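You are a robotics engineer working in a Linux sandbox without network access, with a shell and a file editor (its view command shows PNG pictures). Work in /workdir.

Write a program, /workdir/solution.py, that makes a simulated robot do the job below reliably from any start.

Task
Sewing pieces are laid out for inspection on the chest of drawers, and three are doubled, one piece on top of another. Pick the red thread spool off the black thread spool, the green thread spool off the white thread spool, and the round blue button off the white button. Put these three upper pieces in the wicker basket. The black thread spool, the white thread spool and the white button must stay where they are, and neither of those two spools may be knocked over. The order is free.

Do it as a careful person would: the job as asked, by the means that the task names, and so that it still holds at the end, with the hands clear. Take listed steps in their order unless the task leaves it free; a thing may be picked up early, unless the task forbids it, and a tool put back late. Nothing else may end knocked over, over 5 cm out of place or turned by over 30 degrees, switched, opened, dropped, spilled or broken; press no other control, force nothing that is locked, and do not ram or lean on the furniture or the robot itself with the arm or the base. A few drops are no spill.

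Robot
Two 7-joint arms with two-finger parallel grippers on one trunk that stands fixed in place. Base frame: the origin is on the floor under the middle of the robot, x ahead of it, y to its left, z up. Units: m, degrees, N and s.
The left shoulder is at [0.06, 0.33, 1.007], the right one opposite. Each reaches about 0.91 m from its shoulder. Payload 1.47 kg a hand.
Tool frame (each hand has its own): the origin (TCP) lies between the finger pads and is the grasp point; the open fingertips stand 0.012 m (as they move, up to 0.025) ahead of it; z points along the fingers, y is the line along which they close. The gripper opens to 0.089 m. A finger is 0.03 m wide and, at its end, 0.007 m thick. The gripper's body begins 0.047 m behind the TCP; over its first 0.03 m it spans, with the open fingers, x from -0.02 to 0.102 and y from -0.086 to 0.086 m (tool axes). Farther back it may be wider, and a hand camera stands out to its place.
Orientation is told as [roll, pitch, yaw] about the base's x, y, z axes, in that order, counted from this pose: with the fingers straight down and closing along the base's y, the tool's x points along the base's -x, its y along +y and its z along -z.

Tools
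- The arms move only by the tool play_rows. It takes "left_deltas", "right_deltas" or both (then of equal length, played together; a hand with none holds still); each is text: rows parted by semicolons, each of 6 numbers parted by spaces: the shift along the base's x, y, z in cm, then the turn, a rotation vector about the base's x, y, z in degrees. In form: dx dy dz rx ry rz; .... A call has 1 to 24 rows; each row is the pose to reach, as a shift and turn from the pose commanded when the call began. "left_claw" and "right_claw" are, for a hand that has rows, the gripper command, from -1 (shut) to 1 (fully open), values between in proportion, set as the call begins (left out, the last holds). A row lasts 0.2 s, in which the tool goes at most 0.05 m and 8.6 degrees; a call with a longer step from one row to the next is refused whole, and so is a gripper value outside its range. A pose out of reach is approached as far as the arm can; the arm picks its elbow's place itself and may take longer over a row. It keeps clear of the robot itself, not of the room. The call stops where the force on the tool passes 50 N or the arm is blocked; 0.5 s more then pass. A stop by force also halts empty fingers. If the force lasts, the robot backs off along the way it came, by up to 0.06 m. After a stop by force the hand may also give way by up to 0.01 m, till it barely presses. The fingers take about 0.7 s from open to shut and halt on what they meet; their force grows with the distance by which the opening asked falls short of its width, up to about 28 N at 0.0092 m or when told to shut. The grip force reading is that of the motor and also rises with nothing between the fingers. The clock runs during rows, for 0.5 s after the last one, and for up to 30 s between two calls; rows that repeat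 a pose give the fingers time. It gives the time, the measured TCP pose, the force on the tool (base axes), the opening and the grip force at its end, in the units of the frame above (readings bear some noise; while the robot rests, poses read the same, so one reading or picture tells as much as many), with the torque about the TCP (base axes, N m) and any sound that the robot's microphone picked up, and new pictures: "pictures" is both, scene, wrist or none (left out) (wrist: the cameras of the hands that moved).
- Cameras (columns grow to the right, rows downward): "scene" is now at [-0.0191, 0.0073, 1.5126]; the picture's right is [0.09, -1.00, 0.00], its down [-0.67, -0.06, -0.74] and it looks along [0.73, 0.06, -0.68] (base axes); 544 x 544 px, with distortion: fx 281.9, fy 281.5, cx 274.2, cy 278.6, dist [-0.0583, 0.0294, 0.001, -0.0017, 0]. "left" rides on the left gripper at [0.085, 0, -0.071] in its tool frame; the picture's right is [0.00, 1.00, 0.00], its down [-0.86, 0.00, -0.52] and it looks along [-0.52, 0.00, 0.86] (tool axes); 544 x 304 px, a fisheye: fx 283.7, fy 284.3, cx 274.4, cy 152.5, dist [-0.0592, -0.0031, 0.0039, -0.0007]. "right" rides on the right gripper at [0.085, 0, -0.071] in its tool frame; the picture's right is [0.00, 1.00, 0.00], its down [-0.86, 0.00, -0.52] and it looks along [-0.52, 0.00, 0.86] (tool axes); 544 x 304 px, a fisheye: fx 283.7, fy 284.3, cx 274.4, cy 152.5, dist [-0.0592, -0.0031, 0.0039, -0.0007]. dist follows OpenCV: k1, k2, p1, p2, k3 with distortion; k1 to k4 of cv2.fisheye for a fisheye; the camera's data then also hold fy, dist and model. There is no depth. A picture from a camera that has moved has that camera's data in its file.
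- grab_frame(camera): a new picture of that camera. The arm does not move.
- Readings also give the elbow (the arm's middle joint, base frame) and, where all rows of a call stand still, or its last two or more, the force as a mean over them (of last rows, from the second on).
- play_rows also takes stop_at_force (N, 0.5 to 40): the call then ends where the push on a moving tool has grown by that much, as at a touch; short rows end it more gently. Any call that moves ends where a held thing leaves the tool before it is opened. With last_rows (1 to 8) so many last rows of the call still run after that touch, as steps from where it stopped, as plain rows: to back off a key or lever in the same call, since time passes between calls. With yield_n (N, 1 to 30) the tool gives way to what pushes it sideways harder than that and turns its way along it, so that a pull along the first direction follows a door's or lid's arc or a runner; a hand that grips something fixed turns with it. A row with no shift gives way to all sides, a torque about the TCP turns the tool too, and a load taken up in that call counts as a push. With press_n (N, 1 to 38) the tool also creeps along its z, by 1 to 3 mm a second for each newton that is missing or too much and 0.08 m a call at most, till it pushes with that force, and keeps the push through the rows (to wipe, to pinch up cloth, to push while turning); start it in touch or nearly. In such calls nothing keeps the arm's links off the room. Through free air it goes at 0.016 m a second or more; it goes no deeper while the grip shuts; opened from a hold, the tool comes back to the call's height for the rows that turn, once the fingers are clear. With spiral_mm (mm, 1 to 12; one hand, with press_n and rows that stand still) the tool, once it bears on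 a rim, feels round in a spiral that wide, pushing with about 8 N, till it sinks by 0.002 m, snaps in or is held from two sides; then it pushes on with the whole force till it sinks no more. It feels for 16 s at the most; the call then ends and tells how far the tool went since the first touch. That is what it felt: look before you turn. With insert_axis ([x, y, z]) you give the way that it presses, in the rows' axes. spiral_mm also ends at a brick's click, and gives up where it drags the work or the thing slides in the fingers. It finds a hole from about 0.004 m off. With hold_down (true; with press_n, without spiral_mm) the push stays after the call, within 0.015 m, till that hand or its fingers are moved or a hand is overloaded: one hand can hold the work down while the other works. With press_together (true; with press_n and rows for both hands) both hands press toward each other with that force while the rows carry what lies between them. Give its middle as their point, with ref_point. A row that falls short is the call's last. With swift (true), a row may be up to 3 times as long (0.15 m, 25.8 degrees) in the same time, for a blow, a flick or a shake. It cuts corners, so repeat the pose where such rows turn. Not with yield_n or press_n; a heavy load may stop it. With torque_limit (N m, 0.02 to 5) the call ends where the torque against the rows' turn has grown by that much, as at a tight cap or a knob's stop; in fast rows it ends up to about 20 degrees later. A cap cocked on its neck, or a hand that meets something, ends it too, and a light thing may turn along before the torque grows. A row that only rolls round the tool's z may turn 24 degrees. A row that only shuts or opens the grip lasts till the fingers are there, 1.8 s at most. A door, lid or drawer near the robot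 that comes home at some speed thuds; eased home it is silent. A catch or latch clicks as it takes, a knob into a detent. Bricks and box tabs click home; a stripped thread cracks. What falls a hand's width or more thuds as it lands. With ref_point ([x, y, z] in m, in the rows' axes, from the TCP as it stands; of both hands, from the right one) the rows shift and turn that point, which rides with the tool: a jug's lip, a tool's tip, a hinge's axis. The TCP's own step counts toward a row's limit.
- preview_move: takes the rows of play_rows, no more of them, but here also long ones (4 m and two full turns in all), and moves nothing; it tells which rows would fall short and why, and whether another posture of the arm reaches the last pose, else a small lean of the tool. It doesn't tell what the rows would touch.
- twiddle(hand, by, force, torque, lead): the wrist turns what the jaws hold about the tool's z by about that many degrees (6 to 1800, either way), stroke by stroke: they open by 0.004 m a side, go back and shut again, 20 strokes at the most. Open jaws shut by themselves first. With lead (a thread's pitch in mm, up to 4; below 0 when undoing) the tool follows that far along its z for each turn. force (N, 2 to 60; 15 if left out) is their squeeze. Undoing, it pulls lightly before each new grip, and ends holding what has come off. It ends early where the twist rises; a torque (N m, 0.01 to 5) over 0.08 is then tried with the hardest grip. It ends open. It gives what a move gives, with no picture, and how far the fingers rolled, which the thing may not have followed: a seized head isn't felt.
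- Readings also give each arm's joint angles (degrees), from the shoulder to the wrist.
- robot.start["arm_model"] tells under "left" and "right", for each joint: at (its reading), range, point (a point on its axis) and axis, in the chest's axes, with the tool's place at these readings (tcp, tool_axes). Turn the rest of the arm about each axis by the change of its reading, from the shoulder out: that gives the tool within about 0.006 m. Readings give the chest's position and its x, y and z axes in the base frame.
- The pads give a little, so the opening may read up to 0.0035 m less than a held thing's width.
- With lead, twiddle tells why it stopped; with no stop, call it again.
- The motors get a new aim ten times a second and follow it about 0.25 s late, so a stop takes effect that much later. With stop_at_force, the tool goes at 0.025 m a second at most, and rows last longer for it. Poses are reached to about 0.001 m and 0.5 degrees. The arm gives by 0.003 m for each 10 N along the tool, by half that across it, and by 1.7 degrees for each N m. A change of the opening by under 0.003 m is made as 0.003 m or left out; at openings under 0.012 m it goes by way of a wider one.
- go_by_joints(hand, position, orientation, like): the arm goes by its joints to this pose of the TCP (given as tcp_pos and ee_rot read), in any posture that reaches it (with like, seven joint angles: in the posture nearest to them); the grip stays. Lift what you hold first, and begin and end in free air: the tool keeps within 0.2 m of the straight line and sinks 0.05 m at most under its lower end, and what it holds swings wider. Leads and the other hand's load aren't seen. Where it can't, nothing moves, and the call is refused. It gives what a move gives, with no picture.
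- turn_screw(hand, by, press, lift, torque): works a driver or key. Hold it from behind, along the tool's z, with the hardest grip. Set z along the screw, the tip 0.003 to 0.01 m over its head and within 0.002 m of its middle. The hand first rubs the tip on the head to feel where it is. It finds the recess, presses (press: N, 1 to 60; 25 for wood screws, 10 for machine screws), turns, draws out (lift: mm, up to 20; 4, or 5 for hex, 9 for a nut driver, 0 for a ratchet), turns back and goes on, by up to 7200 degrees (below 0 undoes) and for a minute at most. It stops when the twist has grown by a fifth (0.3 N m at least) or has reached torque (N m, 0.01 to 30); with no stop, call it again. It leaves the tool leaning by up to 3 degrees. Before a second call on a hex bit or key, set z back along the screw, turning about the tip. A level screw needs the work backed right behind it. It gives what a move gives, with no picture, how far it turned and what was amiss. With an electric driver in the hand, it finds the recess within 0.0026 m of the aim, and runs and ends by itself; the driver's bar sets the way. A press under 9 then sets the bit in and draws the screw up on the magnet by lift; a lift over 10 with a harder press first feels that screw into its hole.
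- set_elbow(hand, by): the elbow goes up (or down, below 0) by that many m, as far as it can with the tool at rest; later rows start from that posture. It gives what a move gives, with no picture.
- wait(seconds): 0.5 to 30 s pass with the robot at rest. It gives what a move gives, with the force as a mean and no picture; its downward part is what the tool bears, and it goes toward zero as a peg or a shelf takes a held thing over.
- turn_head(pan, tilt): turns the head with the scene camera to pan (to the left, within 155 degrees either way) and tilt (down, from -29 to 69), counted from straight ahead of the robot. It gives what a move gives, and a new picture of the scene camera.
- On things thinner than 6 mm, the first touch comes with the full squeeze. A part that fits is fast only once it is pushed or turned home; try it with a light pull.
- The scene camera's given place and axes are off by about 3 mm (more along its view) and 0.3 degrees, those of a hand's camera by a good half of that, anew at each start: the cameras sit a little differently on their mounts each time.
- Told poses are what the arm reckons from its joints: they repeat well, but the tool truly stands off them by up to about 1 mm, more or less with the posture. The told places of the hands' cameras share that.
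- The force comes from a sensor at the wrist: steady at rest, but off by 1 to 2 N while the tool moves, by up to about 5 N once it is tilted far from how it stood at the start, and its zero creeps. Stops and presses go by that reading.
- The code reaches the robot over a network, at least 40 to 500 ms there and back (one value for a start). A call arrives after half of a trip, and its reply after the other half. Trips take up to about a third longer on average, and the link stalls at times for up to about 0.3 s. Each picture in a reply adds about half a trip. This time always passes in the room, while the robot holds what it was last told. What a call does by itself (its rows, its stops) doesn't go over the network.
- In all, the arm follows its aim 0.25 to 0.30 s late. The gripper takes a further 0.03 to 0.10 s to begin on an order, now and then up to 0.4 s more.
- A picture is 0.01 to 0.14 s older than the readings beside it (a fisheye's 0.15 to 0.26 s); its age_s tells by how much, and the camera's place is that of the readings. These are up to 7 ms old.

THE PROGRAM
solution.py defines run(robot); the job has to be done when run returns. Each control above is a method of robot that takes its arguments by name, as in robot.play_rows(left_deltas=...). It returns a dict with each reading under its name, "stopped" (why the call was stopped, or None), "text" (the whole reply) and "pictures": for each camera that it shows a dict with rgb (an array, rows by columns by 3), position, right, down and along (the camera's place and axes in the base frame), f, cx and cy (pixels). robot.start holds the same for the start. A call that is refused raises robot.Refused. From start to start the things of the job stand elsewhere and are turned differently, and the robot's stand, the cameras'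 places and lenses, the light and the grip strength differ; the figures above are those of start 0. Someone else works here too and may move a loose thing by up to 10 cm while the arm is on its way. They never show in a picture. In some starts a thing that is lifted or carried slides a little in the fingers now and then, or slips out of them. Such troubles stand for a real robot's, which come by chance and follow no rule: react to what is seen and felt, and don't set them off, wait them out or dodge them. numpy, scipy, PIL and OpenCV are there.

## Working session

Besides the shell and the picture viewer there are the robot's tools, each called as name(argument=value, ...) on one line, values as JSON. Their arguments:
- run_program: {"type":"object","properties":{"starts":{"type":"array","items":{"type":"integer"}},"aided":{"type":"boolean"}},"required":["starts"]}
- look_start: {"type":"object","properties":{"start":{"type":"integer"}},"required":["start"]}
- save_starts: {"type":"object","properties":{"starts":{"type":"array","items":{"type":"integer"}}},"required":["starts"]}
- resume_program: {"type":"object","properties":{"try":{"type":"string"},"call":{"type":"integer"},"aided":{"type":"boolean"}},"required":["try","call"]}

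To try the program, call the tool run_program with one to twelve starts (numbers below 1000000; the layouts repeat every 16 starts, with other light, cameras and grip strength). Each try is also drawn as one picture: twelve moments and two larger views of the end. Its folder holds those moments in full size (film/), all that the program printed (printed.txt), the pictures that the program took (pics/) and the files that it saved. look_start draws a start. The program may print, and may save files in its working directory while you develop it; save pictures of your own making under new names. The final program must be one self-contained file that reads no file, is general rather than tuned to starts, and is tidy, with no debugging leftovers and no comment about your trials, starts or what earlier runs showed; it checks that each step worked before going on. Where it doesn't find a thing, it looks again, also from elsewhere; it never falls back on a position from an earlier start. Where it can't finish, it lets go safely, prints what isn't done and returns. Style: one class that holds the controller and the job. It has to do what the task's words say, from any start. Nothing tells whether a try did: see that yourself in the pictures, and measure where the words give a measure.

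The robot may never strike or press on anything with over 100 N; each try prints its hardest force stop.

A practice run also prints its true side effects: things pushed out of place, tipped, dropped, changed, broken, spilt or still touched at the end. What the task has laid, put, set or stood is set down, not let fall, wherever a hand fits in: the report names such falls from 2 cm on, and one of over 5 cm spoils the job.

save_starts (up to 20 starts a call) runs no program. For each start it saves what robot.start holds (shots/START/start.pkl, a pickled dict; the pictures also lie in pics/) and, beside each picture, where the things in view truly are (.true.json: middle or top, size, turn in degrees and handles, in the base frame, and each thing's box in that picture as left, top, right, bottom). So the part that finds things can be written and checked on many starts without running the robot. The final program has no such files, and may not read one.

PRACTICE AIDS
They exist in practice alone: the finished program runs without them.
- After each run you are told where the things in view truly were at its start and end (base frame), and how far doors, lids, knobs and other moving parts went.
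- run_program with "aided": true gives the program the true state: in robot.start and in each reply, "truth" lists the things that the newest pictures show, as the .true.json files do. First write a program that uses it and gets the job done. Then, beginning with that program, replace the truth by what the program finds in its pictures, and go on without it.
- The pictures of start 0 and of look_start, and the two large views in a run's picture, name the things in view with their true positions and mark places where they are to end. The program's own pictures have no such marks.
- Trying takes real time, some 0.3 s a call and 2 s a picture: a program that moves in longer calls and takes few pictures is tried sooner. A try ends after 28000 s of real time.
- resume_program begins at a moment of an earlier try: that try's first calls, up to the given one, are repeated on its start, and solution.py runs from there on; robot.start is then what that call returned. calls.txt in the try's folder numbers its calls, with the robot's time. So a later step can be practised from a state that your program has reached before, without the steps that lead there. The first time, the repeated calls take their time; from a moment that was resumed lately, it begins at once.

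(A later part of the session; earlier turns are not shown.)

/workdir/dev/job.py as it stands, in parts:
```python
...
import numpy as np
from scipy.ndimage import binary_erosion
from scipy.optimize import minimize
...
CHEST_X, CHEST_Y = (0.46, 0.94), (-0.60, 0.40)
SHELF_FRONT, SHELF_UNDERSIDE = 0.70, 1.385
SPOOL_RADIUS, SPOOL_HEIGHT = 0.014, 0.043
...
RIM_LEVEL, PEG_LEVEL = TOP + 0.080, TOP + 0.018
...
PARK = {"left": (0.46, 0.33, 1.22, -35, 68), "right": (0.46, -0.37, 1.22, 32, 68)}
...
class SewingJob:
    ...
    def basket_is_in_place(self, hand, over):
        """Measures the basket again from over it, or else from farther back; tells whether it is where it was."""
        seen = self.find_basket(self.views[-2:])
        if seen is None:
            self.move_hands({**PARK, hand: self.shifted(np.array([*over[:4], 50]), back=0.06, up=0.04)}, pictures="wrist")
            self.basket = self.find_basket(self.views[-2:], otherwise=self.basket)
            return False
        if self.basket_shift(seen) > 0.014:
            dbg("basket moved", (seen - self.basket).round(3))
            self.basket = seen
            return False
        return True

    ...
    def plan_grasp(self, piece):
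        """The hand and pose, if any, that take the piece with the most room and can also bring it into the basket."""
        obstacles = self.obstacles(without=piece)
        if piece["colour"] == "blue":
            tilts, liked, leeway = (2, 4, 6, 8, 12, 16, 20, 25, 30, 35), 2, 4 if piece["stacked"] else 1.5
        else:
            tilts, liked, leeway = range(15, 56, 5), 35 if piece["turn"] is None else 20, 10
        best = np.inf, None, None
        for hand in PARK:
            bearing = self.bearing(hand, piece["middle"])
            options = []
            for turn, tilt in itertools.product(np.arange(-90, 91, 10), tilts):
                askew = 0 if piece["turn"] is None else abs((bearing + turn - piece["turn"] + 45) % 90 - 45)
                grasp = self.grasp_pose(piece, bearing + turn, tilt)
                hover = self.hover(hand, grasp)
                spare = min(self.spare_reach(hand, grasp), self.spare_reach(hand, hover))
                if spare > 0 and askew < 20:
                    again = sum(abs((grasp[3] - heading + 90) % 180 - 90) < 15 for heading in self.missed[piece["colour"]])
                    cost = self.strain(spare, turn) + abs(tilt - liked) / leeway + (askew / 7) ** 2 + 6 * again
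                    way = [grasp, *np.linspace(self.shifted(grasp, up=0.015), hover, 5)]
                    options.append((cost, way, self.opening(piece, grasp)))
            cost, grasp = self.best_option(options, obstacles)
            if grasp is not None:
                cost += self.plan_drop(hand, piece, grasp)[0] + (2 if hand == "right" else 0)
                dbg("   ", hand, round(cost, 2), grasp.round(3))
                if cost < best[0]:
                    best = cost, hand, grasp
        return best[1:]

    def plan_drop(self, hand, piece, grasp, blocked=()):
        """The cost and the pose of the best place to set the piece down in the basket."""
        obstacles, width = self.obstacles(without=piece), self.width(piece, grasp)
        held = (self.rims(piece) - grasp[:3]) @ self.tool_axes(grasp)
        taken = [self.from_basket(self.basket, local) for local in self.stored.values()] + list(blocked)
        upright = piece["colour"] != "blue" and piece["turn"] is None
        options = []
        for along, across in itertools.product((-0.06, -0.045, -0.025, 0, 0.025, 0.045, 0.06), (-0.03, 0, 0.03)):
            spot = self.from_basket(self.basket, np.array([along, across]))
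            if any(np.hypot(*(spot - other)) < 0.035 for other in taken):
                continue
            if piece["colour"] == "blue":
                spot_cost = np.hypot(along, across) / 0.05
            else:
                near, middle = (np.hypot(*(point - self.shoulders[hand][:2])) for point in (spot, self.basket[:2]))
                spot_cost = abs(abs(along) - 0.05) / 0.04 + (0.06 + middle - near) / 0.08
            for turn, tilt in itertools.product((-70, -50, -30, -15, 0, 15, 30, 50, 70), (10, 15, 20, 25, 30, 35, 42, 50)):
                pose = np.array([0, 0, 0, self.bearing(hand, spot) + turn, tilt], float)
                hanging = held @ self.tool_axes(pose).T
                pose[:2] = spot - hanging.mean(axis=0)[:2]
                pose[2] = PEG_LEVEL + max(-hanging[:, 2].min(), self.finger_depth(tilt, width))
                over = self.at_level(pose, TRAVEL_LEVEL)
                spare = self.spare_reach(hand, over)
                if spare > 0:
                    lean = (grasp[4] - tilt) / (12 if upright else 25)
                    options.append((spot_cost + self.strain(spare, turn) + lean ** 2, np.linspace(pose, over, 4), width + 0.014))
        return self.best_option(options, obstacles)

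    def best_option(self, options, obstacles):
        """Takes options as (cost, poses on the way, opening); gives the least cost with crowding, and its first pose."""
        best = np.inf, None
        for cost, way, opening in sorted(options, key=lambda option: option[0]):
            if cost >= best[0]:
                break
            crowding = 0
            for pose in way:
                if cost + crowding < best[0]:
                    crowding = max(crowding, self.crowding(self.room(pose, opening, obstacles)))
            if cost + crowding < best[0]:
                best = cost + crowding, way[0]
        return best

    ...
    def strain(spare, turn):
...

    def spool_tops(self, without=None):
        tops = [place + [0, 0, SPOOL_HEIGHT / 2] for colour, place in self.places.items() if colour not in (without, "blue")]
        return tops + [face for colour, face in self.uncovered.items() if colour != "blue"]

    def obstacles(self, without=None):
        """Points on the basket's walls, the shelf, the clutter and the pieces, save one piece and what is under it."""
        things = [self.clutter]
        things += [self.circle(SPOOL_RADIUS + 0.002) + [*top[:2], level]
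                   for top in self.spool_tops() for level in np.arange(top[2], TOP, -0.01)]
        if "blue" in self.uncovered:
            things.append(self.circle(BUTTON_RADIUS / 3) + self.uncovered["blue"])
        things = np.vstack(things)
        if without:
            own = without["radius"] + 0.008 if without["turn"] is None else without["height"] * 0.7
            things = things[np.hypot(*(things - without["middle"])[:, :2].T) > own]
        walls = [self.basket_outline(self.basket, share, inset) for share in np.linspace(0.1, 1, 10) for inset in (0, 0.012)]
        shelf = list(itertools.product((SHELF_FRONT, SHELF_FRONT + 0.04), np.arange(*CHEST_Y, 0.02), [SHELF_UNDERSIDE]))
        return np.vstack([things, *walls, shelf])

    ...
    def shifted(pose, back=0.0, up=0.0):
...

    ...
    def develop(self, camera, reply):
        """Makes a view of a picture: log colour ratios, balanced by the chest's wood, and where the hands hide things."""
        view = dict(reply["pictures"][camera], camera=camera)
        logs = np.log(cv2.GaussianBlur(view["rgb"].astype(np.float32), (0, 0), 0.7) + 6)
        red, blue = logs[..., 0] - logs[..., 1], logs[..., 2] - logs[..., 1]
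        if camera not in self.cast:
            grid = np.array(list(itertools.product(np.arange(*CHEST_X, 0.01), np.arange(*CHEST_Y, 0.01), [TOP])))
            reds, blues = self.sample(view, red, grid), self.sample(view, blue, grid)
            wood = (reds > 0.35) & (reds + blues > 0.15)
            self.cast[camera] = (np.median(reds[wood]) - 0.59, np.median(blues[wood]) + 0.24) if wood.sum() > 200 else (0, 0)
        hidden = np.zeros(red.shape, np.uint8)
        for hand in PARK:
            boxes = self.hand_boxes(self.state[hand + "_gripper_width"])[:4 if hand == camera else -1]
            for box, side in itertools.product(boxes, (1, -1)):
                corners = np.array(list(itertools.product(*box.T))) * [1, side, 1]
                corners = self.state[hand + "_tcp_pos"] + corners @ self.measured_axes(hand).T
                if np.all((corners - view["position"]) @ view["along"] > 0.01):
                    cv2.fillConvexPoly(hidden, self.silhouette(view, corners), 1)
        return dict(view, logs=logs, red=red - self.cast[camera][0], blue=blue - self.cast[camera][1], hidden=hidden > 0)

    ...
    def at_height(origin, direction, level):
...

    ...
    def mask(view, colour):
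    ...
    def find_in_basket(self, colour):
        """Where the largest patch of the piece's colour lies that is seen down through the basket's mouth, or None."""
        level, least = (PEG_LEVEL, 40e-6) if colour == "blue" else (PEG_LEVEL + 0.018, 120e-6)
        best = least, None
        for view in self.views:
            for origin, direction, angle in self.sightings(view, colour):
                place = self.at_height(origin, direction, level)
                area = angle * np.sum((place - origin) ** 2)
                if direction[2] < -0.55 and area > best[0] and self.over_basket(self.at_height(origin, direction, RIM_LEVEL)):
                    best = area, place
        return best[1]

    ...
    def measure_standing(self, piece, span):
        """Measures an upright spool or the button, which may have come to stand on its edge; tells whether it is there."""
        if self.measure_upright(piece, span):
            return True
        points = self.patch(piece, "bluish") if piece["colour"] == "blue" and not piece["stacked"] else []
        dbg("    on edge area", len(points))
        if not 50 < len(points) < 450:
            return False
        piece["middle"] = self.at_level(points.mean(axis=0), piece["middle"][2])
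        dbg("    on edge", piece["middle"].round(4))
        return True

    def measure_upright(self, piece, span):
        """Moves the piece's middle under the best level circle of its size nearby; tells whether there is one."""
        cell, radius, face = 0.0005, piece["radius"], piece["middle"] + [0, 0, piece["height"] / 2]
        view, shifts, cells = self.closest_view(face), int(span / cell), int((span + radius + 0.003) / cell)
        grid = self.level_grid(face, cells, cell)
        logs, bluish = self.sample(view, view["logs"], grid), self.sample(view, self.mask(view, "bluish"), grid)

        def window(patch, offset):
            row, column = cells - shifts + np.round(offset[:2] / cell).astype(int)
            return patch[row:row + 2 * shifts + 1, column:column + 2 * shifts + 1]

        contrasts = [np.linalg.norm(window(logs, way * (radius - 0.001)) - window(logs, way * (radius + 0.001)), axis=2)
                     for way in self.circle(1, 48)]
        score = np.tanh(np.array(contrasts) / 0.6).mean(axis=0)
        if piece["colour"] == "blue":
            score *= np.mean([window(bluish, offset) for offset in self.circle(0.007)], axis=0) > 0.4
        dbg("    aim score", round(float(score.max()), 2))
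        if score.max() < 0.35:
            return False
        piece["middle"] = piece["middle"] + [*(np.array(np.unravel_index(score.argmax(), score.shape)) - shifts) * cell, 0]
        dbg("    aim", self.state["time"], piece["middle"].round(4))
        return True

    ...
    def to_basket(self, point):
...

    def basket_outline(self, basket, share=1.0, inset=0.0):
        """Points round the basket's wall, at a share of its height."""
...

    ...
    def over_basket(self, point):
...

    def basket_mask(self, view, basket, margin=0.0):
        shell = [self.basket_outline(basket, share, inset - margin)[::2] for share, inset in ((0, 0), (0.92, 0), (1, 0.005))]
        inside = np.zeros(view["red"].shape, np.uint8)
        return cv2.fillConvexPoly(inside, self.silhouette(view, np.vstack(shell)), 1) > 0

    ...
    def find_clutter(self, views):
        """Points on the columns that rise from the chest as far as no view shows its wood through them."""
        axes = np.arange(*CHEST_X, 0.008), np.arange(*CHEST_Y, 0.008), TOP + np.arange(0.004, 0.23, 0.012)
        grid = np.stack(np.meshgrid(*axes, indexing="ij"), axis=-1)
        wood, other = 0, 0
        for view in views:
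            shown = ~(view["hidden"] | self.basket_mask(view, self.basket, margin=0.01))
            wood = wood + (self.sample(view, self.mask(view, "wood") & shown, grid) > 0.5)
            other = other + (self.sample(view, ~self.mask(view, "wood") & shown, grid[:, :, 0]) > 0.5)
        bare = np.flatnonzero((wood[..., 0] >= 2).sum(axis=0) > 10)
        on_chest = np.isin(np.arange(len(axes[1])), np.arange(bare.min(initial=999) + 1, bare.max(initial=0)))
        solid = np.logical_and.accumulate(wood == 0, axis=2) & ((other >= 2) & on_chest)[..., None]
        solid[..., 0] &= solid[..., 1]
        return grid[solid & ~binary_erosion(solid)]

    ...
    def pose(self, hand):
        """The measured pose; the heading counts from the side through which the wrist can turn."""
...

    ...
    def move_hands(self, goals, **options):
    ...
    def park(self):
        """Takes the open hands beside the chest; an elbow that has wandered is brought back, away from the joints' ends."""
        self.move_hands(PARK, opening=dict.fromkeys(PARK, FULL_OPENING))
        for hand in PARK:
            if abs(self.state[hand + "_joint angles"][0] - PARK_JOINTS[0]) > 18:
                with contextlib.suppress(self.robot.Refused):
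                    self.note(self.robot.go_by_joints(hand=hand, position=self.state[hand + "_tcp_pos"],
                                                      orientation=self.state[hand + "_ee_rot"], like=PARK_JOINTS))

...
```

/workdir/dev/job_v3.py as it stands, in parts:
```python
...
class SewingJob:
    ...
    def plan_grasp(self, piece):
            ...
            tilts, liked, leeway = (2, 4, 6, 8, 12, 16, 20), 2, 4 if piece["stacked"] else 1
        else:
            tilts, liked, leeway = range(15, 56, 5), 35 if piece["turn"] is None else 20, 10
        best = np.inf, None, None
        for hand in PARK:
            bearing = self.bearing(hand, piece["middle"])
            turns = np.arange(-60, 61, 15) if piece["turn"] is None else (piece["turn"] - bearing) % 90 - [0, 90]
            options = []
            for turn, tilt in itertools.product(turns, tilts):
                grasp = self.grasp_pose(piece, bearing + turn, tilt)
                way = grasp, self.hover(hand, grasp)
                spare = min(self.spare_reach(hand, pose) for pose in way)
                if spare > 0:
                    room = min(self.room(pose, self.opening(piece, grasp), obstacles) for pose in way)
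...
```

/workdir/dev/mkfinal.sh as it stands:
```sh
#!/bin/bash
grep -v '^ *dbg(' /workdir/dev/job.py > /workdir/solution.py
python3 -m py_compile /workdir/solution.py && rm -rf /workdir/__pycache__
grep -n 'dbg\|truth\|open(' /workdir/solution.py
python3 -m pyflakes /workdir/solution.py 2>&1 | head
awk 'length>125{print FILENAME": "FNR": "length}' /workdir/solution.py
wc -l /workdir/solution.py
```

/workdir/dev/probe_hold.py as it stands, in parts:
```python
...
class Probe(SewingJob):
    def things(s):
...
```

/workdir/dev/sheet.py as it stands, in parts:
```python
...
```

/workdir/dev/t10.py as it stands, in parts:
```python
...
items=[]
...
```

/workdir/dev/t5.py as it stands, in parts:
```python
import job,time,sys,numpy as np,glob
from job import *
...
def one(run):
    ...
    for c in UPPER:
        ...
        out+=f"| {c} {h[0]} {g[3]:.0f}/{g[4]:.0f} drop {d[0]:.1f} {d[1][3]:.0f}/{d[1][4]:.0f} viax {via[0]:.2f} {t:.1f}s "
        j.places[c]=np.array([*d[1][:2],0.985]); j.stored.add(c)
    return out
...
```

View /workdir/dev/sheet.png

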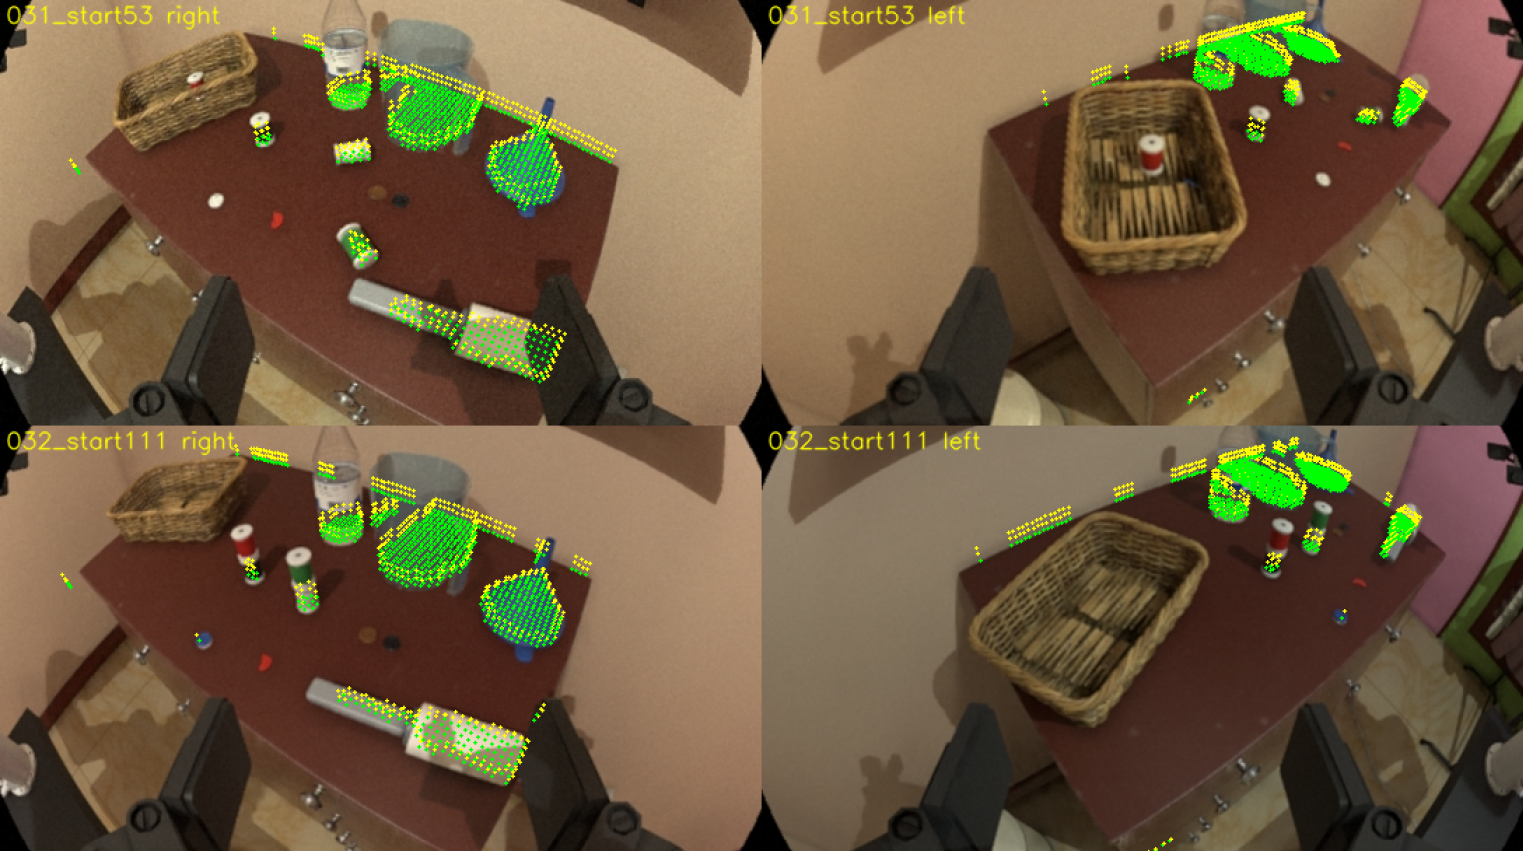

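```bash
cd /workdir/dev; python3 - <<'E'
s=open('job.py').read()
def rep(a,b,n=1):
    global s
    assert s.count(a)==n,(a,s.count(a)); s=s.replace(a,b)
rep('''        """Points on the columns that rise from the chest as far as no view shows its wood through them."""''',
'''        """Points on what rises from the chest, or juts out low over it, as far as no view shows wood through it."""''')
rep('''~self.mask(view, "wood") & shown, grid[:, :, 0]) > 0.5)''','''~self.mask(view, "wood") & shown, grid[:, :, :3]) > 0.5)''')
rep('''        solid = np.logical_and.accumulate(wood == 0, axis=2) & ((other >= 2) & on_chest)[..., None]
        solid[..., 0] &= solid[..., 1]
''','''        solid = np.logical_and.accumulate(wood == 0, axis=2) & (other[..., :1] >= 2)
        solid[..., 0] &= solid[..., 1]
        solid[..., 1:3] |= other[..., 1:] == len(views)
        solid &= on_chest[:, None]
''')
rep('''            self.move_hands({**PARK, hand: self.shifted(np.array([*over[:4], 50]), back=0.06, up=0.04)}, pictures="wrist")
''','''            viewpoint = self.shifted(np.array([*over[:4], 50]), back=0.06, up=0.04)
            self.move_hands({**PARK, hand: viewpoint}, pictures="wrist")
''')
rep('''                    again = sum(abs((grasp[3] - heading + 90) % 180 - 90) < 15 for heading in self.missed[piece["colour"]])
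''','''                    again = sum(abs((grasp[3] - heading + 90) % 180 - 90) < 15 for heading in missed)
''')
rep('''        obstacles = self.obstacles(without=piece)
        if piece["colour"] == "blue":
            tilts''','''        obstacles, missed = self.obstacles(without=piece), self.missed[piece["colour"]]
        if piece["colour"] == "blue":
            tilts''')
rep('''        options = []
        for along, across in''','''        turns, tilts = (-70, -50, -30, -15, 0, 15, 30, 50, 70), (10, 15, 20, 25, 30, 35, 42, 50)
        options = []
        for along, across in''')
rep('''itertools.product((-70, -50, -30, -15, 0, 15, 30, 50, 70), (10, 15, 20, 25, 30, 35, 42, 50)):''','''itertools.product(turns, tilts):''')
rep('''                    options.append((spot_cost + self.strain(spare, turn) + lean ** 2, np.linspace(pose, over, 4), width + 0.014))
''','''                    cost = spot_cost + self.strain(spare, turn) + lean ** 2
                    options.append((cost, np.linspace(pose, over, 4), width + 0.014))
''')
rep('''"""Takes options as (cost, poses on the way, opening); gives the least cost with crowding, and its first pose."""''',
'''"""Of options (cost, poses on the way, opening), the least cost with crowding added, and its first pose."""''')
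rep('''    def spool_tops(self, without=None):
        tops = [place + [0, 0, SPOOL_HEIGHT / 2] for colour, place in self.places.items() if colour not in (without, "blue")]''',
'''    def spool_tops(self):
        tops = [place + [0, 0, SPOOL_HEIGHT / 2] for colour, place in self.places.items() if colour != "blue"]''')
rep('''        walls = [self.basket_outline(self.basket, share, inset) for share in np.linspace(0.1, 1, 10) for inset in (0, 0.012)]''',
'''        walls = [self.basket_outline(self.basket, share, inset)
                 for share in np.linspace(0.1, 1, 10) for inset in (0, 0.012)]''')
rep('''"""Makes a view of a picture: log colour ratios, balanced by the chest's wood, and where the hands hide things."""''',
'''"""Makes a view of a picture: log colour ratios, balanced by the chest's wood, and what the hands hide."""''')
rep('''            self.cast[camera] = (np.median(reds[wood]) - 0.59, np.median(blues[wood]) + 0.24) if wood.sum() > 200 else (0, 0)
''','''            self.cast[camera] = np.zeros(2)
            if wood.sum() > 200:
                self.cast[camera] = np.median([reds[wood], blues[wood]], axis=1) - WOOD_RATIOS
''')
rep('''        return dict(view, logs=logs, red=red - self.cast[camera][0], blue=blue - self.cast[camera][1], hidden=hidden > 0)''',
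'''        red_cast, blue_cast = self.cast[camera]
        return dict(view, logs=logs, red=red - red_cast, blue=blue - blue_cast, hidden=hidden > 0)''')
rep('''SHELF_FRONT, SHELF_UNDERSIDE =''','''WOOD_RATIOS = (0.59, -0.24)  # the chest's colour: the logarithms of red and of blue over green
SHELF_FRONT, SHELF_UNDERSIDE =''')
rep('''                if direction[2] < -0.55 and area > best[0] and self.over_basket(self.at_height(origin, direction, RIM_LEVEL)):''',
'''                through_mouth = self.over_basket(self.at_height(origin, direction, RIM_LEVEL))
                if direction[2] < -0.55 and through_mouth and area > best[0]:''')
rep('''"""Measures an upright spool or the button, which may have come to stand on its edge; tells whether it is there."""''',
'''"""Measures an upright spool or the button, which may stand on its edge; tells whether it is there."""''')
rep('''        piece["middle"] = piece["middle"] + [*(np.array(np.unravel_index(score.argmax(), score.shape)) - shifts) * cell, 0]
''','''        shift = (np.array(np.unravel_index(score.argmax(), score.shape)) - shifts) * cell
        piece["middle"] = piece["middle"] + [*shift, 0]
''')
rep('''        shell = [self.basket_outline(basket, share, inset - margin)[::2] for share, inset in ((0, 0), (0.92, 0), (1, 0.005))]''',
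'''        shell = [self.basket_outline(basket, share, inset - margin)[::2]
                 for share, inset in ((0, 0), (0.92, 0), (1, 0.005))]''')
rep('''"""Takes the open hands beside the chest; an elbow that has wandered is brought back, away from the joints' ends."""''',
'''"""Takes the open hands beside the chest, and an elbow that has wandered back to its usual place."""''')
open('job.py','w').write(s)
E
grep -v '^ *dbg(' job.py | awk 'length>120{print FNR": "length": "$0}'; python3 t10.py 031_start53:64 032_start111:4 032_start108:4 | tail
```

```text
(no output)
```

View /workdir/dev/sheet.png

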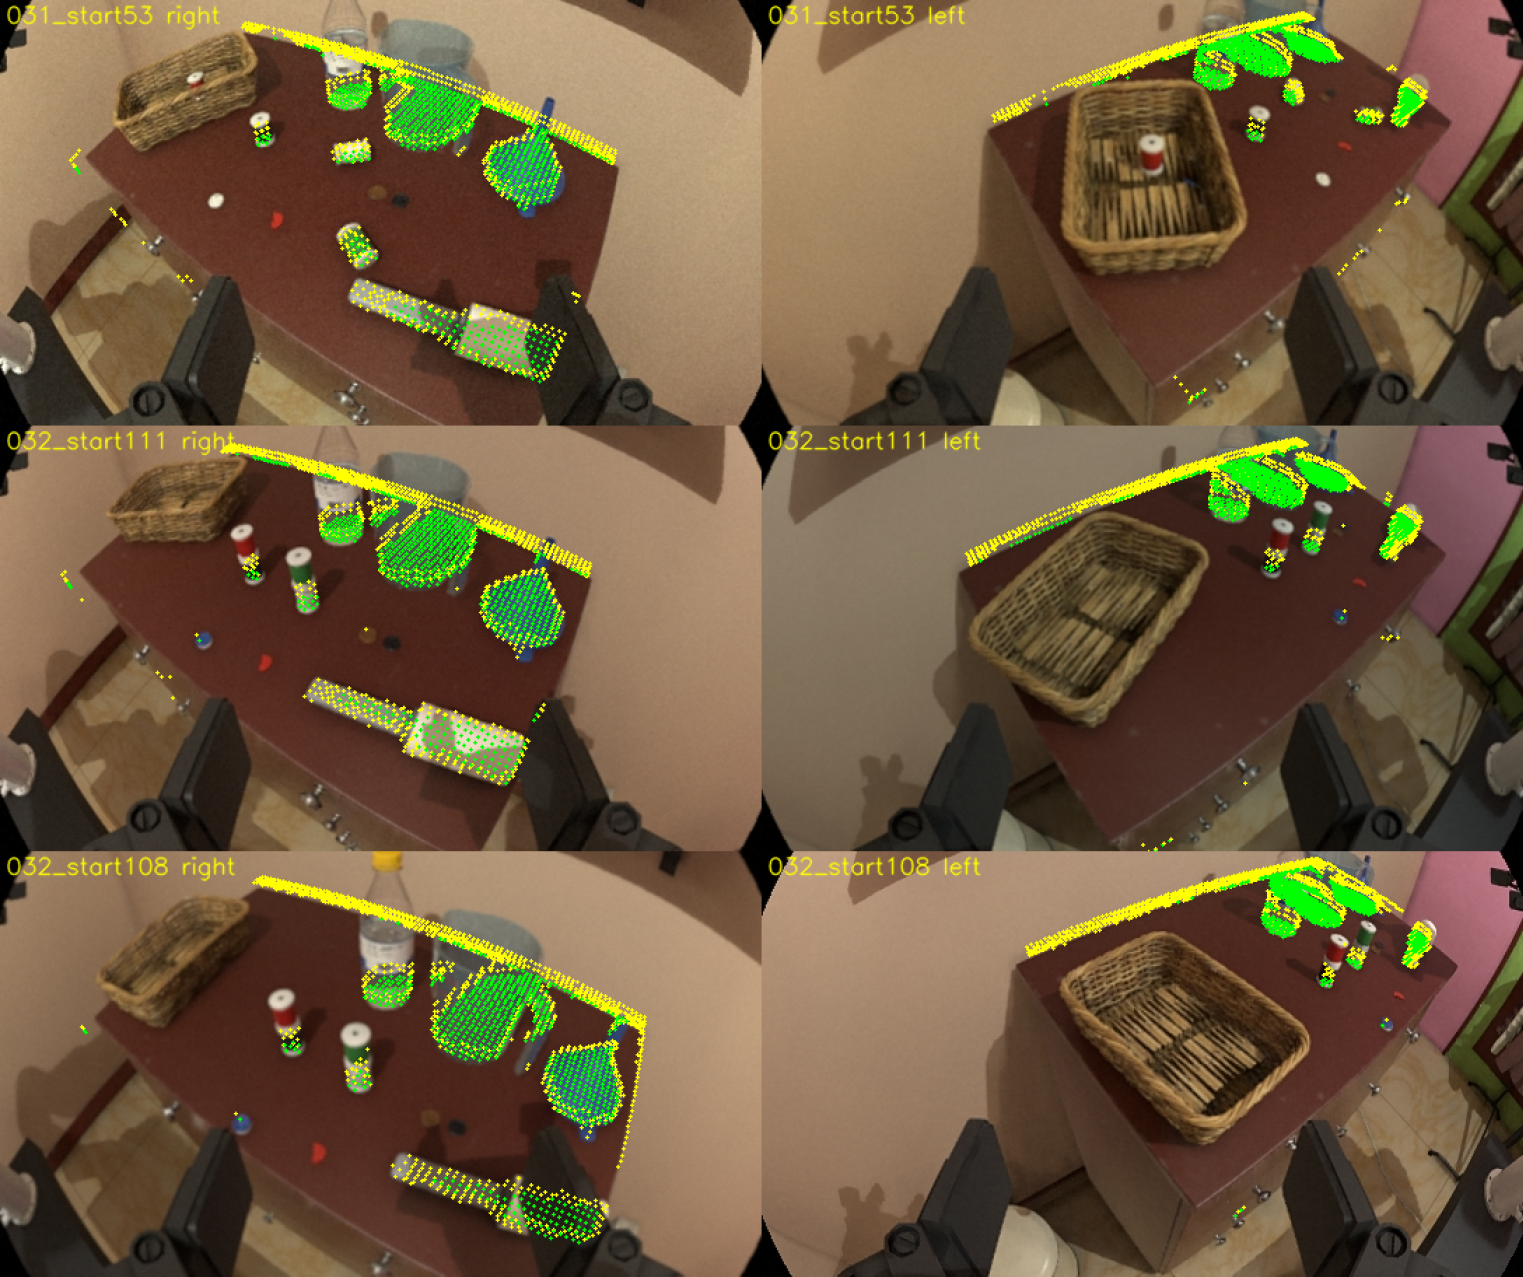

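```bash
cd /workdir/dev; python3 - <<'E'
s=open('job.py').read()
def rep(a,b,n=1):
    global s
    assert s.count(a)==n,(a,s.count(a)); s=s.replace(a,b)
rep('''        solid = np.logical_and.accumulate(wood == 0, axis=2) & (other[..., :1] >= 2)
        solid[..., 0] &= solid[..., 1]
        solid[..., 1:3] |= other[..., 1:] == len(views)
        solid &= on_chest[:, None]
''','''        solid = np.logical_and.accumulate(wood == 0, axis=2) & (other[..., :1] >= 2) & on_chest[:, None]
        solid[..., 0] &= solid[..., 1]
        jutting = np.zeros_like(solid)
        jutting[..., 1:3] = other[..., 1:] == len(views)
        solid = binary_propagation(solid, mask=solid | jutting)
''')
rep("import binary_erosion","import binary_erosion, binary_propagation")
open('job.py','w').write(s)
t=open('t5.py').read()
t=t.replace("j.stored.add(c)","j.stored[c]=j.to_basket(j.places[c])").replace("import job,time","import sys; sys.modules['job']=__import__(sys.argv[1] if len(sys.argv)>1 else 'job')\nimport job,time")
open('t5b.py','w').write(t)
E
python3 t5b.py job | sed 's/ [0-9.]*s / /g' > /tmp/new.txt; python3 t5.py >/dev/null 2>&1; sed "s/j.stored\[c\]=j.to_basket(j.places\[c\])/j.stored.add(c)/" t5b.py > t5c.py; python3 t5c.py job_v4 | sed 's/ [0-9.]*s / /g' > /tmp/old.txt; wc -l /tmp/old.txt /tmp/new.txt; diff /tmp/old.txt /tmp/new.txt; python3 t10.py 031_start53:64 032_start108:4
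```

```text
  16 /tmp/old.txt
  16 /tmp/new.txt
  32 total
```

View /workdir/dev/sheet.png

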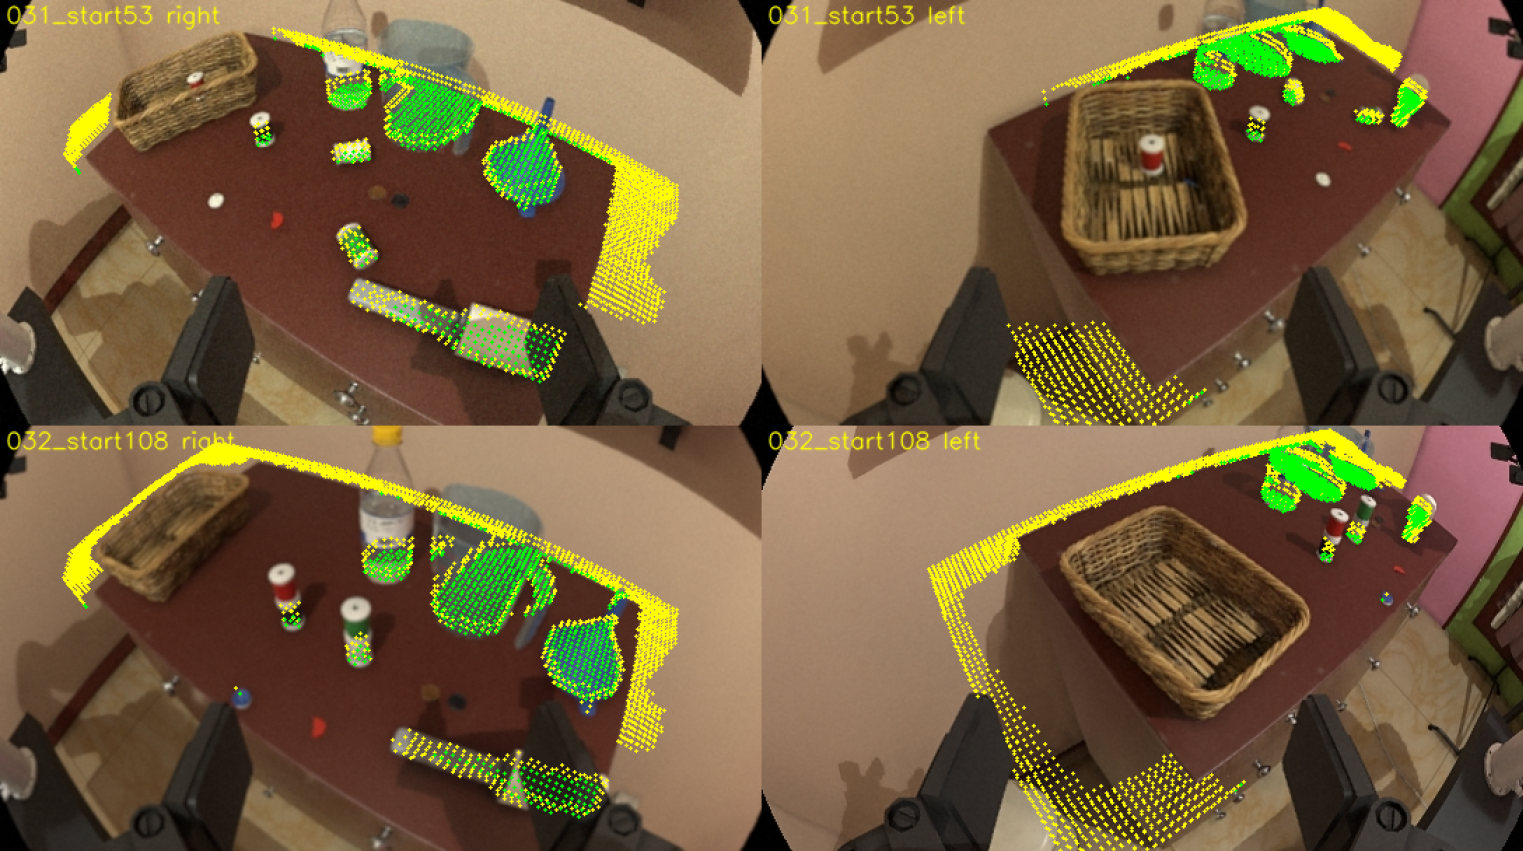

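```bash
cd /workdir/dev; python3 - <<'E'
s=open('job.py').read()
a='''        jutting[..., 1:3] = other[..., 1:] == len(views)
'''
assert a in s
s=s.replace(a,'''        jutting[..., 1:3] = (other[..., 1:] == len(views)) & on_chest[:, None]
''')
open('job.py','w').write(s)
E
python3 t5b.py job | sed 's/ [0-9.]*s / /g' > /tmp/new.txt; diff /tmp/old.txt /tmp/new.txt && echo same; python3 t10.py 031_start53:64; ./mkfinal.sh
```

```text
same
python3.13: No module named pyflakes
916 /workdir/solution.py
```

View /workdir/dev/sheet.png

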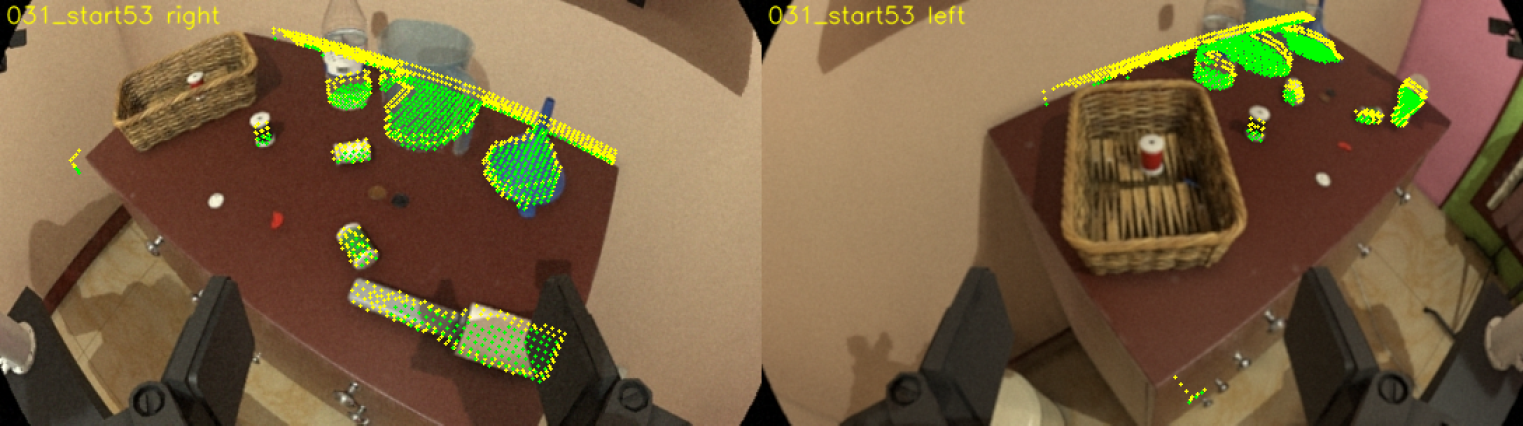

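run_program(starts=[112,113,114,115,116,117,118,119,120,121,122,123])

```text
start 112: the program ran to its end; ended at 115 s after 47 calls; force stops 0; side effects: none; picture: runs/033_start112/film.png
truly, at the start (base frame, m): button middle [0.537, -0.15, 0.955], turned 180.0 degrees; peg basket middle [0.641, 0.134, 0.99], turned -94.0 degrees; thread spool middle [0.657, -0.13, 1.014], turned 180.0 degrees; thread spool middle [0.657, -0.23, 1.014], turned 180.0 degrees; thread spool middle [0.657, -0.13, 0.971], turned 180.0 degrees; thread spool middle [0.657, -0.23, 0.971], turned 180.0 degrees; clothes peg middle [0.626, 0.09, 0.963], turned 89.0 degrees; sprung jaw of the clothes peg middle [0.633, 0.096, 0.963], turned to -0.0 degrees (shut 0.0, open 16.0); clothes peg middle [0.644, 0.091, 0.963], turned 85.0 degrees; sprung jaw of the clothes peg middle [0.631, 0.169, 0.963], turned to -0.0 degrees (shut 0.0, open 16.0); sprung jaw of the clothes peg middle [0.651, 0.096, 0.963], turned to -0.0 degrees (shut 0.0, open 16.0)
truly, at the end (base frame, m): button middle [0.644, 0.135, 0.97], turned -152.0 degrees; peg basket middle [0.641, 0.134, 0.99], turned -94.0 degrees; thread spool middle [0.635, 0.092, 0.989], turned -166.0 degrees; thread spool middle [0.638, 0.177, 0.989], turned -122.0 degrees; thread spool middle [0.657, -0.13, 0.971], turned 180.0 degrees; thread spool middle [0.657, -0.23, 0.971], turned 180.0 degrees; button middle [0.537, -0.15, 0.952], turned 180.0 degrees; lint roller middle [0.577, -0.429, 0.976], turned -80.0 degrees; roll of the lint roller middle [0.586, -0.482, 0.976], turned to -0.0 degrees (shut 0.0, open 360.0); broken half button middle [0.559, -0.243, 0.952], turned -150.0 degrees; sprung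 jaw of the clothes peg middle [0.588, 0.19, 0.963], turned to -0.0 degrees (shut 0.0, open 16.0); clothes peg middle [0.598, 0.182, 0.963], turned 89.0 degrees; sprung jaw of the clothes peg middle [0.605, 0.187, 0.963], turned to -0.0 degrees (shut 0.0, open 16.0); button middle [0.657, -0.322, 0.952], turned -80.0 degrees; button middle [0.662, -0.352, 0.952], turned -130.0 degrees; sprung jaw of the clothes peg middle [0.614, 0.17, 0.963], turned to -0.0 degrees (shut 0.0, open 16.0)
truly, parts that move: sprung jaw of the clothes peg turns from 0 (shut) to 16 (open) degrees: -0 at the start, -0 to -0 on the way, -0 at the end; sprung jaw of the clothes peg turns from 0 (shut) to 16 (open) degrees: -0 at the start, -0 to -0 on the way, -0 at the end; sprung jaw of the clothes peg turns from 0 (shut) to 16 (open) degrees: -0 at the start, -0 to -0 on the way, -0 at the end; roll of the lint roller turns from 0 (shut) to 360 (open) degrees: -0 at the start, -0 to -0 on the way, -0 at the end; sprung jaw of the clothes peg turns from 0 (shut) to 16 (open) degrees: -0 at the start, -0 to -0 on the way, -0 at the end; sprung jaw of the clothes peg turns from 0 (shut) to 16 (open) degrees: -0 at the start, -0 to -0 on the way, -0 at the end; sprung jaw of the clothes peg turns from 0 (shut) to 16 (open) degrees: -0 at the start, -0 to -0 on the way, -0 at the end; sprung jaw of the clothes peg turns from 0 (shut) to 16 (open) degrees: -0 at the start, -0 to -0 on the way, -0 at the end
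Done: all three upper pieces are in the basket.

start 113: the program ran to its end; ended at 114 s after 47 calls; force stops 0; side effects: none; picture: runs/033_start113/film.png
truly, at the start (base frame, m): button middle [0.57, -0.052, 0.955], turned 180.0 degrees; peg basket middle [0.761, 0.138, 0.99], turned 80.0 degrees; thread spool middle [0.69, -0.032, 1.014], turned 180.0 degrees; thread spool middle [0.69, -0.132, 1.014], turned 180.0 degrees; thread spool middle [0.69, -0.032, 0.971], turned 180.0 degrees; thread spool middle [0.69, -0.132, 0.971], turned 180.0 degrees
truly, at the end (base frame, m): button middle [0.797, 0.159, 0.97], turned -156.0 degrees; peg basket middle [0.761, 0.138, 0.99], turned 80.0 degrees; thread spool middle [0.757, 0.115, 0.989], turned -105.0 degrees; thread spool middle [0.739, 0.192, 0.989], turned -162.0 degrees; thread spool middle [0.69, -0.032, 0.971], turned 180.0 degrees; thread spool middle [0.69, -0.132, 0.971], turned 180.0 degrees; button middle [0.57, -0.052, 0.952], turned -180.0 degrees; lint roller middle [0.577, -0.429, 0.976], turned -80.0 degrees; roll of the lint roller middle [0.586, -0.482, 0.976], turned to -0.0 degrees (shut 0.0, open 360.0); broken half button middle [0.592, -0.145, 0.952], turned -150.0 degrees; button middle [0.695, -0.254, 0.952], turned -130.0 degrees; button middle [0.69, -0.224, 0.952], turned -80.0 degrees; thread spool middle [0.79, -0.475, 1.431], turned -60.0 degrees; sprung jaw of the clothes peg middle [0.755, 0.176, 0.963], turned to -0.0 degrees (shut 0.0, open 16.0); clothes peg middle [0.763, 0.18, 0.963], turned -101.0 degrees; sprung jaw of the clothes peg middle [0.773, 0.175, 0.963], turned to -0.0 degrees (shut 0.0, open 16.0)
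truly, parts that move: roll of the lint roller turns from 0 (shut) to 360 (open) degrees: -0 at the start, -0 to -0 on the way, -0 at the end; sprung jaw of the clothes peg turns from 0 (shut) to 16 (open) degrees: -0 at the start, -0 to -0 on the way, -0 at the end; sprung jaw of the clothes peg turns from 0 (shut) to 16 (open) degrees: -0 at the start, -0 to -0 on the way, -0 at the end; sprung jaw of the clothes peg turns from 0 (shut) to 16 (open) degrees: -0 at the start, -0 to -0 on the way, -0 at the end; sprung jaw of the clothes peg turns from 0 (shut) to 16 (open) degrees: -0 at the start, -0 to -0 on the way, -0 at the end; sprung jaw of the clothes peg turns from 0 (shut) to 16 (open) degrees: -0 at the start, -0 to -0 on the way, -0 at the end; sprung jaw of the clothes peg turns from 0 (shut) to 16 (open) degrees: -0 at the start, -0 to -0 on the way, -0 at the end; sprung jaw of the clothes peg turns from 0 (shut) to 16 (open) degrees: -0 at the start, -0 to -0 on the way, -0 at the end
Done: all three upper pieces are in the basket.

start 114: the program ran to its end; ended at 122 s after 46 calls; force stops 0; side effects: none; picture: runs/033_start114/film.png
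truly, at the start (base frame, m): button middle [0.57, -0.013, 0.955], turned 180.0 degrees; peg basket middle [0.657, 0.157, 0.99], turned 169.0 degrees; thread spool middle [0.69, 0.007, 1.014], turned 180.0 degrees; thread spool middle [0.69, -0.093, 1.014], turned 180.0 degrees; thread spool middle [0.69, 0.007, 0.971], turned 180.0 degrees; thread spool middle [0.69, -0.093, 0.971], turned 180.0 degrees; sprung jaw of the clothes peg middle [0.596, 0.111, 0.963], turned to -0.0 degrees (shut 0.0, open 16.0); clothes peg middle [0.6, 0.104, 0.963], turned 170.0 degrees; sprung jaw of the clothes peg middle [0.614, 0.135, 0.963], turned to -0.0 degrees (shut 0.0, open 16.0); clothes peg middle [0.61, 0.143, 0.963], turned -8.0 degrees; sprung jaw of the clothes peg middle [0.615, 0.118, 0.963], turned to -0.0 degrees (shut 0.0, open 16.0); clothes peg middle [0.617, 0.204, 0.963], turned 170.0 degrees; clothes peg middle [0.61, 0.125, 0.963], turned -11.0 degrees; sprung jaw of the clothes peg middle [0.619, 0.152, 0.963], turned to -0.0 degrees (shut 0.0, open 16.0); sprung jaw of the clothes peg middle [0.612, 0.212, 0.963], turned to -0.0 degrees (shut 0.0, open 16.0); clothes peg middle [0.614, 0.16, 0.963], turned -12.0 degrees
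truly, at the end (base frame, m): button middle [0.633, 0.163, 0.97], turned 138.0 degrees; peg basket middle [0.657, 0.157, 0.99], turned 169.0 degrees; thread spool middle [0.691, 0.149, 0.989], turned -97.0 degrees; thread spool middle [0.61, 0.136, 0.989], turned -136.0 degrees; thread spool middle [0.69, 0.007, 0.971], turned -180.0 degrees; thread spool middle [0.69, -0.093, 0.971], turned 180.0 degrees; button middle [0.57, -0.013, 0.952], turned 180.0 degrees; lint roller middle [0.577, -0.379, 0.976], turned -80.0 degrees; roll of the lint roller middle [0.586, -0.432, 0.976], turned to -0.0 degrees (shut 0.0, open 360.0); sprung jaw of the clothes peg middle [0.62, 0.228, 0.963], turned to -0.0 degrees (shut 0.0, open 16.0); clothes peg middle [0.625, 0.22, 0.963], turned 168.0 degrees; sprung jaw of the clothes peg middle [0.612, 0.212, 0.963], turned to -0.0 degrees (shut 0.0, open 16.0); clothes peg middle [0.617, 0.204, 0.963], turned 170.0 degrees; clothes peg middle [0.619, 0.193, 0.963], turned -12.0 degrees; sprung jaw of the clothes peg middle [0.623, 0.186, 0.963], turned to -0.0 degrees (shut 0.0, open 16.0); clothes peg middle [0.616, 0.177, 0.963], turned -8.0 degrees
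truly, parts that move: sprung jaw of the clothes peg turns from 0 (shut) to 16 (open) degrees: -0 at the start, -0 to -0 on the way, -0 at the end; sprung jaw of the clothes peg turns from 0 (shut) to 16 (open) degrees: -0 at the start, -0 to -0 on the way, -0 at the end; sprung jaw of the clothes peg turns from 0 (shut) to 16 (open) degrees: -0 at the start, -0 to -0 on the way, -0 at the end; sprung jaw of the clothes peg turns from 0 (shut) to 16 (open) degrees: -0 at the start, -0 to -0 on the way, -0 at the end; sprung jaw of the clothes peg turns from 0 (shut) to 16 (open) degrees: -0 at the start, -0 to -0 on the way, -0 at the end; roll of the lint roller turns from 0 (shut) to 360 (open) degrees: -0 at the start, -0 to -0 on the way, -0 at the end; sprung jaw of the clothes peg turns from 0 (shut) to 16 (open) degrees: -0 at the start, -0 to -0 on the way, -0 at the end; sprung jaw of the clothes peg turns from 0 (shut) to 16 (open) degrees: -0 at the start, -0 to -0 on the way, -0 at the end
Done: all three upper pieces are in the basket.

start 115: the program ran to its end; ended at 115 s after 45 calls; force stops 0; side effects: none; picture: runs/033_start115/film.png
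truly, at the start (base frame, m): button middle [0.532, -0.15, 0.955], turned 180.0 degrees; peg basket middle [0.708, 0.105, 0.99], turned 148.0 degrees; thread spool middle [0.652, -0.13, 1.014], turned 180.0 degrees; thread spool middle [0.652, -0.23, 1.014], turned 180.0 degrees; thread spool middle [0.652, -0.13, 0.971], turned 180.0 degrees; thread spool middle [0.652, -0.23, 0.971], turned 180.0 degrees; broken half button middle [0.554, -0.243, 0.952], turned -150.0 degrees; lint roller middle [0.577, -0.429, 0.976], turned -80.0 degrees
truly, at the end (base frame, m): button middle [0.691, 0.12, 0.97], turned -121.0 degrees; peg basket middle [0.708, 0.105, 0.99], turned 148.0 degrees; thread spool middle [0.741, 0.085, 0.989], turned -163.0 degrees; thread spool middle [0.647, 0.144, 0.989], turned -170.0 degrees; thread spool middle [0.652, -0.13, 0.971], turned 180.0 degrees; thread spool middle [0.652, -0.23, 0.971], turned 180.0 degrees; button middle [0.532, -0.15, 0.952], turned 180.0 degrees; lint roller middle [0.577, -0.429, 0.976], turned -80.0 degrees; roll of the lint roller middle [0.586, -0.482, 0.976], turned to -0.0 degrees (shut 0.0, open 360.0); broken half button middle [0.554, -0.243, 0.952], turned -150.0 degrees; button middle [0.657, -0.352, 0.952], turned -130.0 degrees; button middle [0.652, -0.322, 0.952], turned -80.0 degrees; sprung jaw of the clothes peg middle [0.687, 0.173, 0.963], turned to -0.0 degrees (shut 0.0, open 16.0); clothes peg middle [0.688, 0.164, 0.963], turned 149.0 degrees; clothes peg middle [0.701, 0.176, 0.963], turned 146.0 degrees; sprung jaw of the clothes peg middle [0.7, 0.185, 0.963], turned to -0.0 degrees (shut 0.0, open 16.0)
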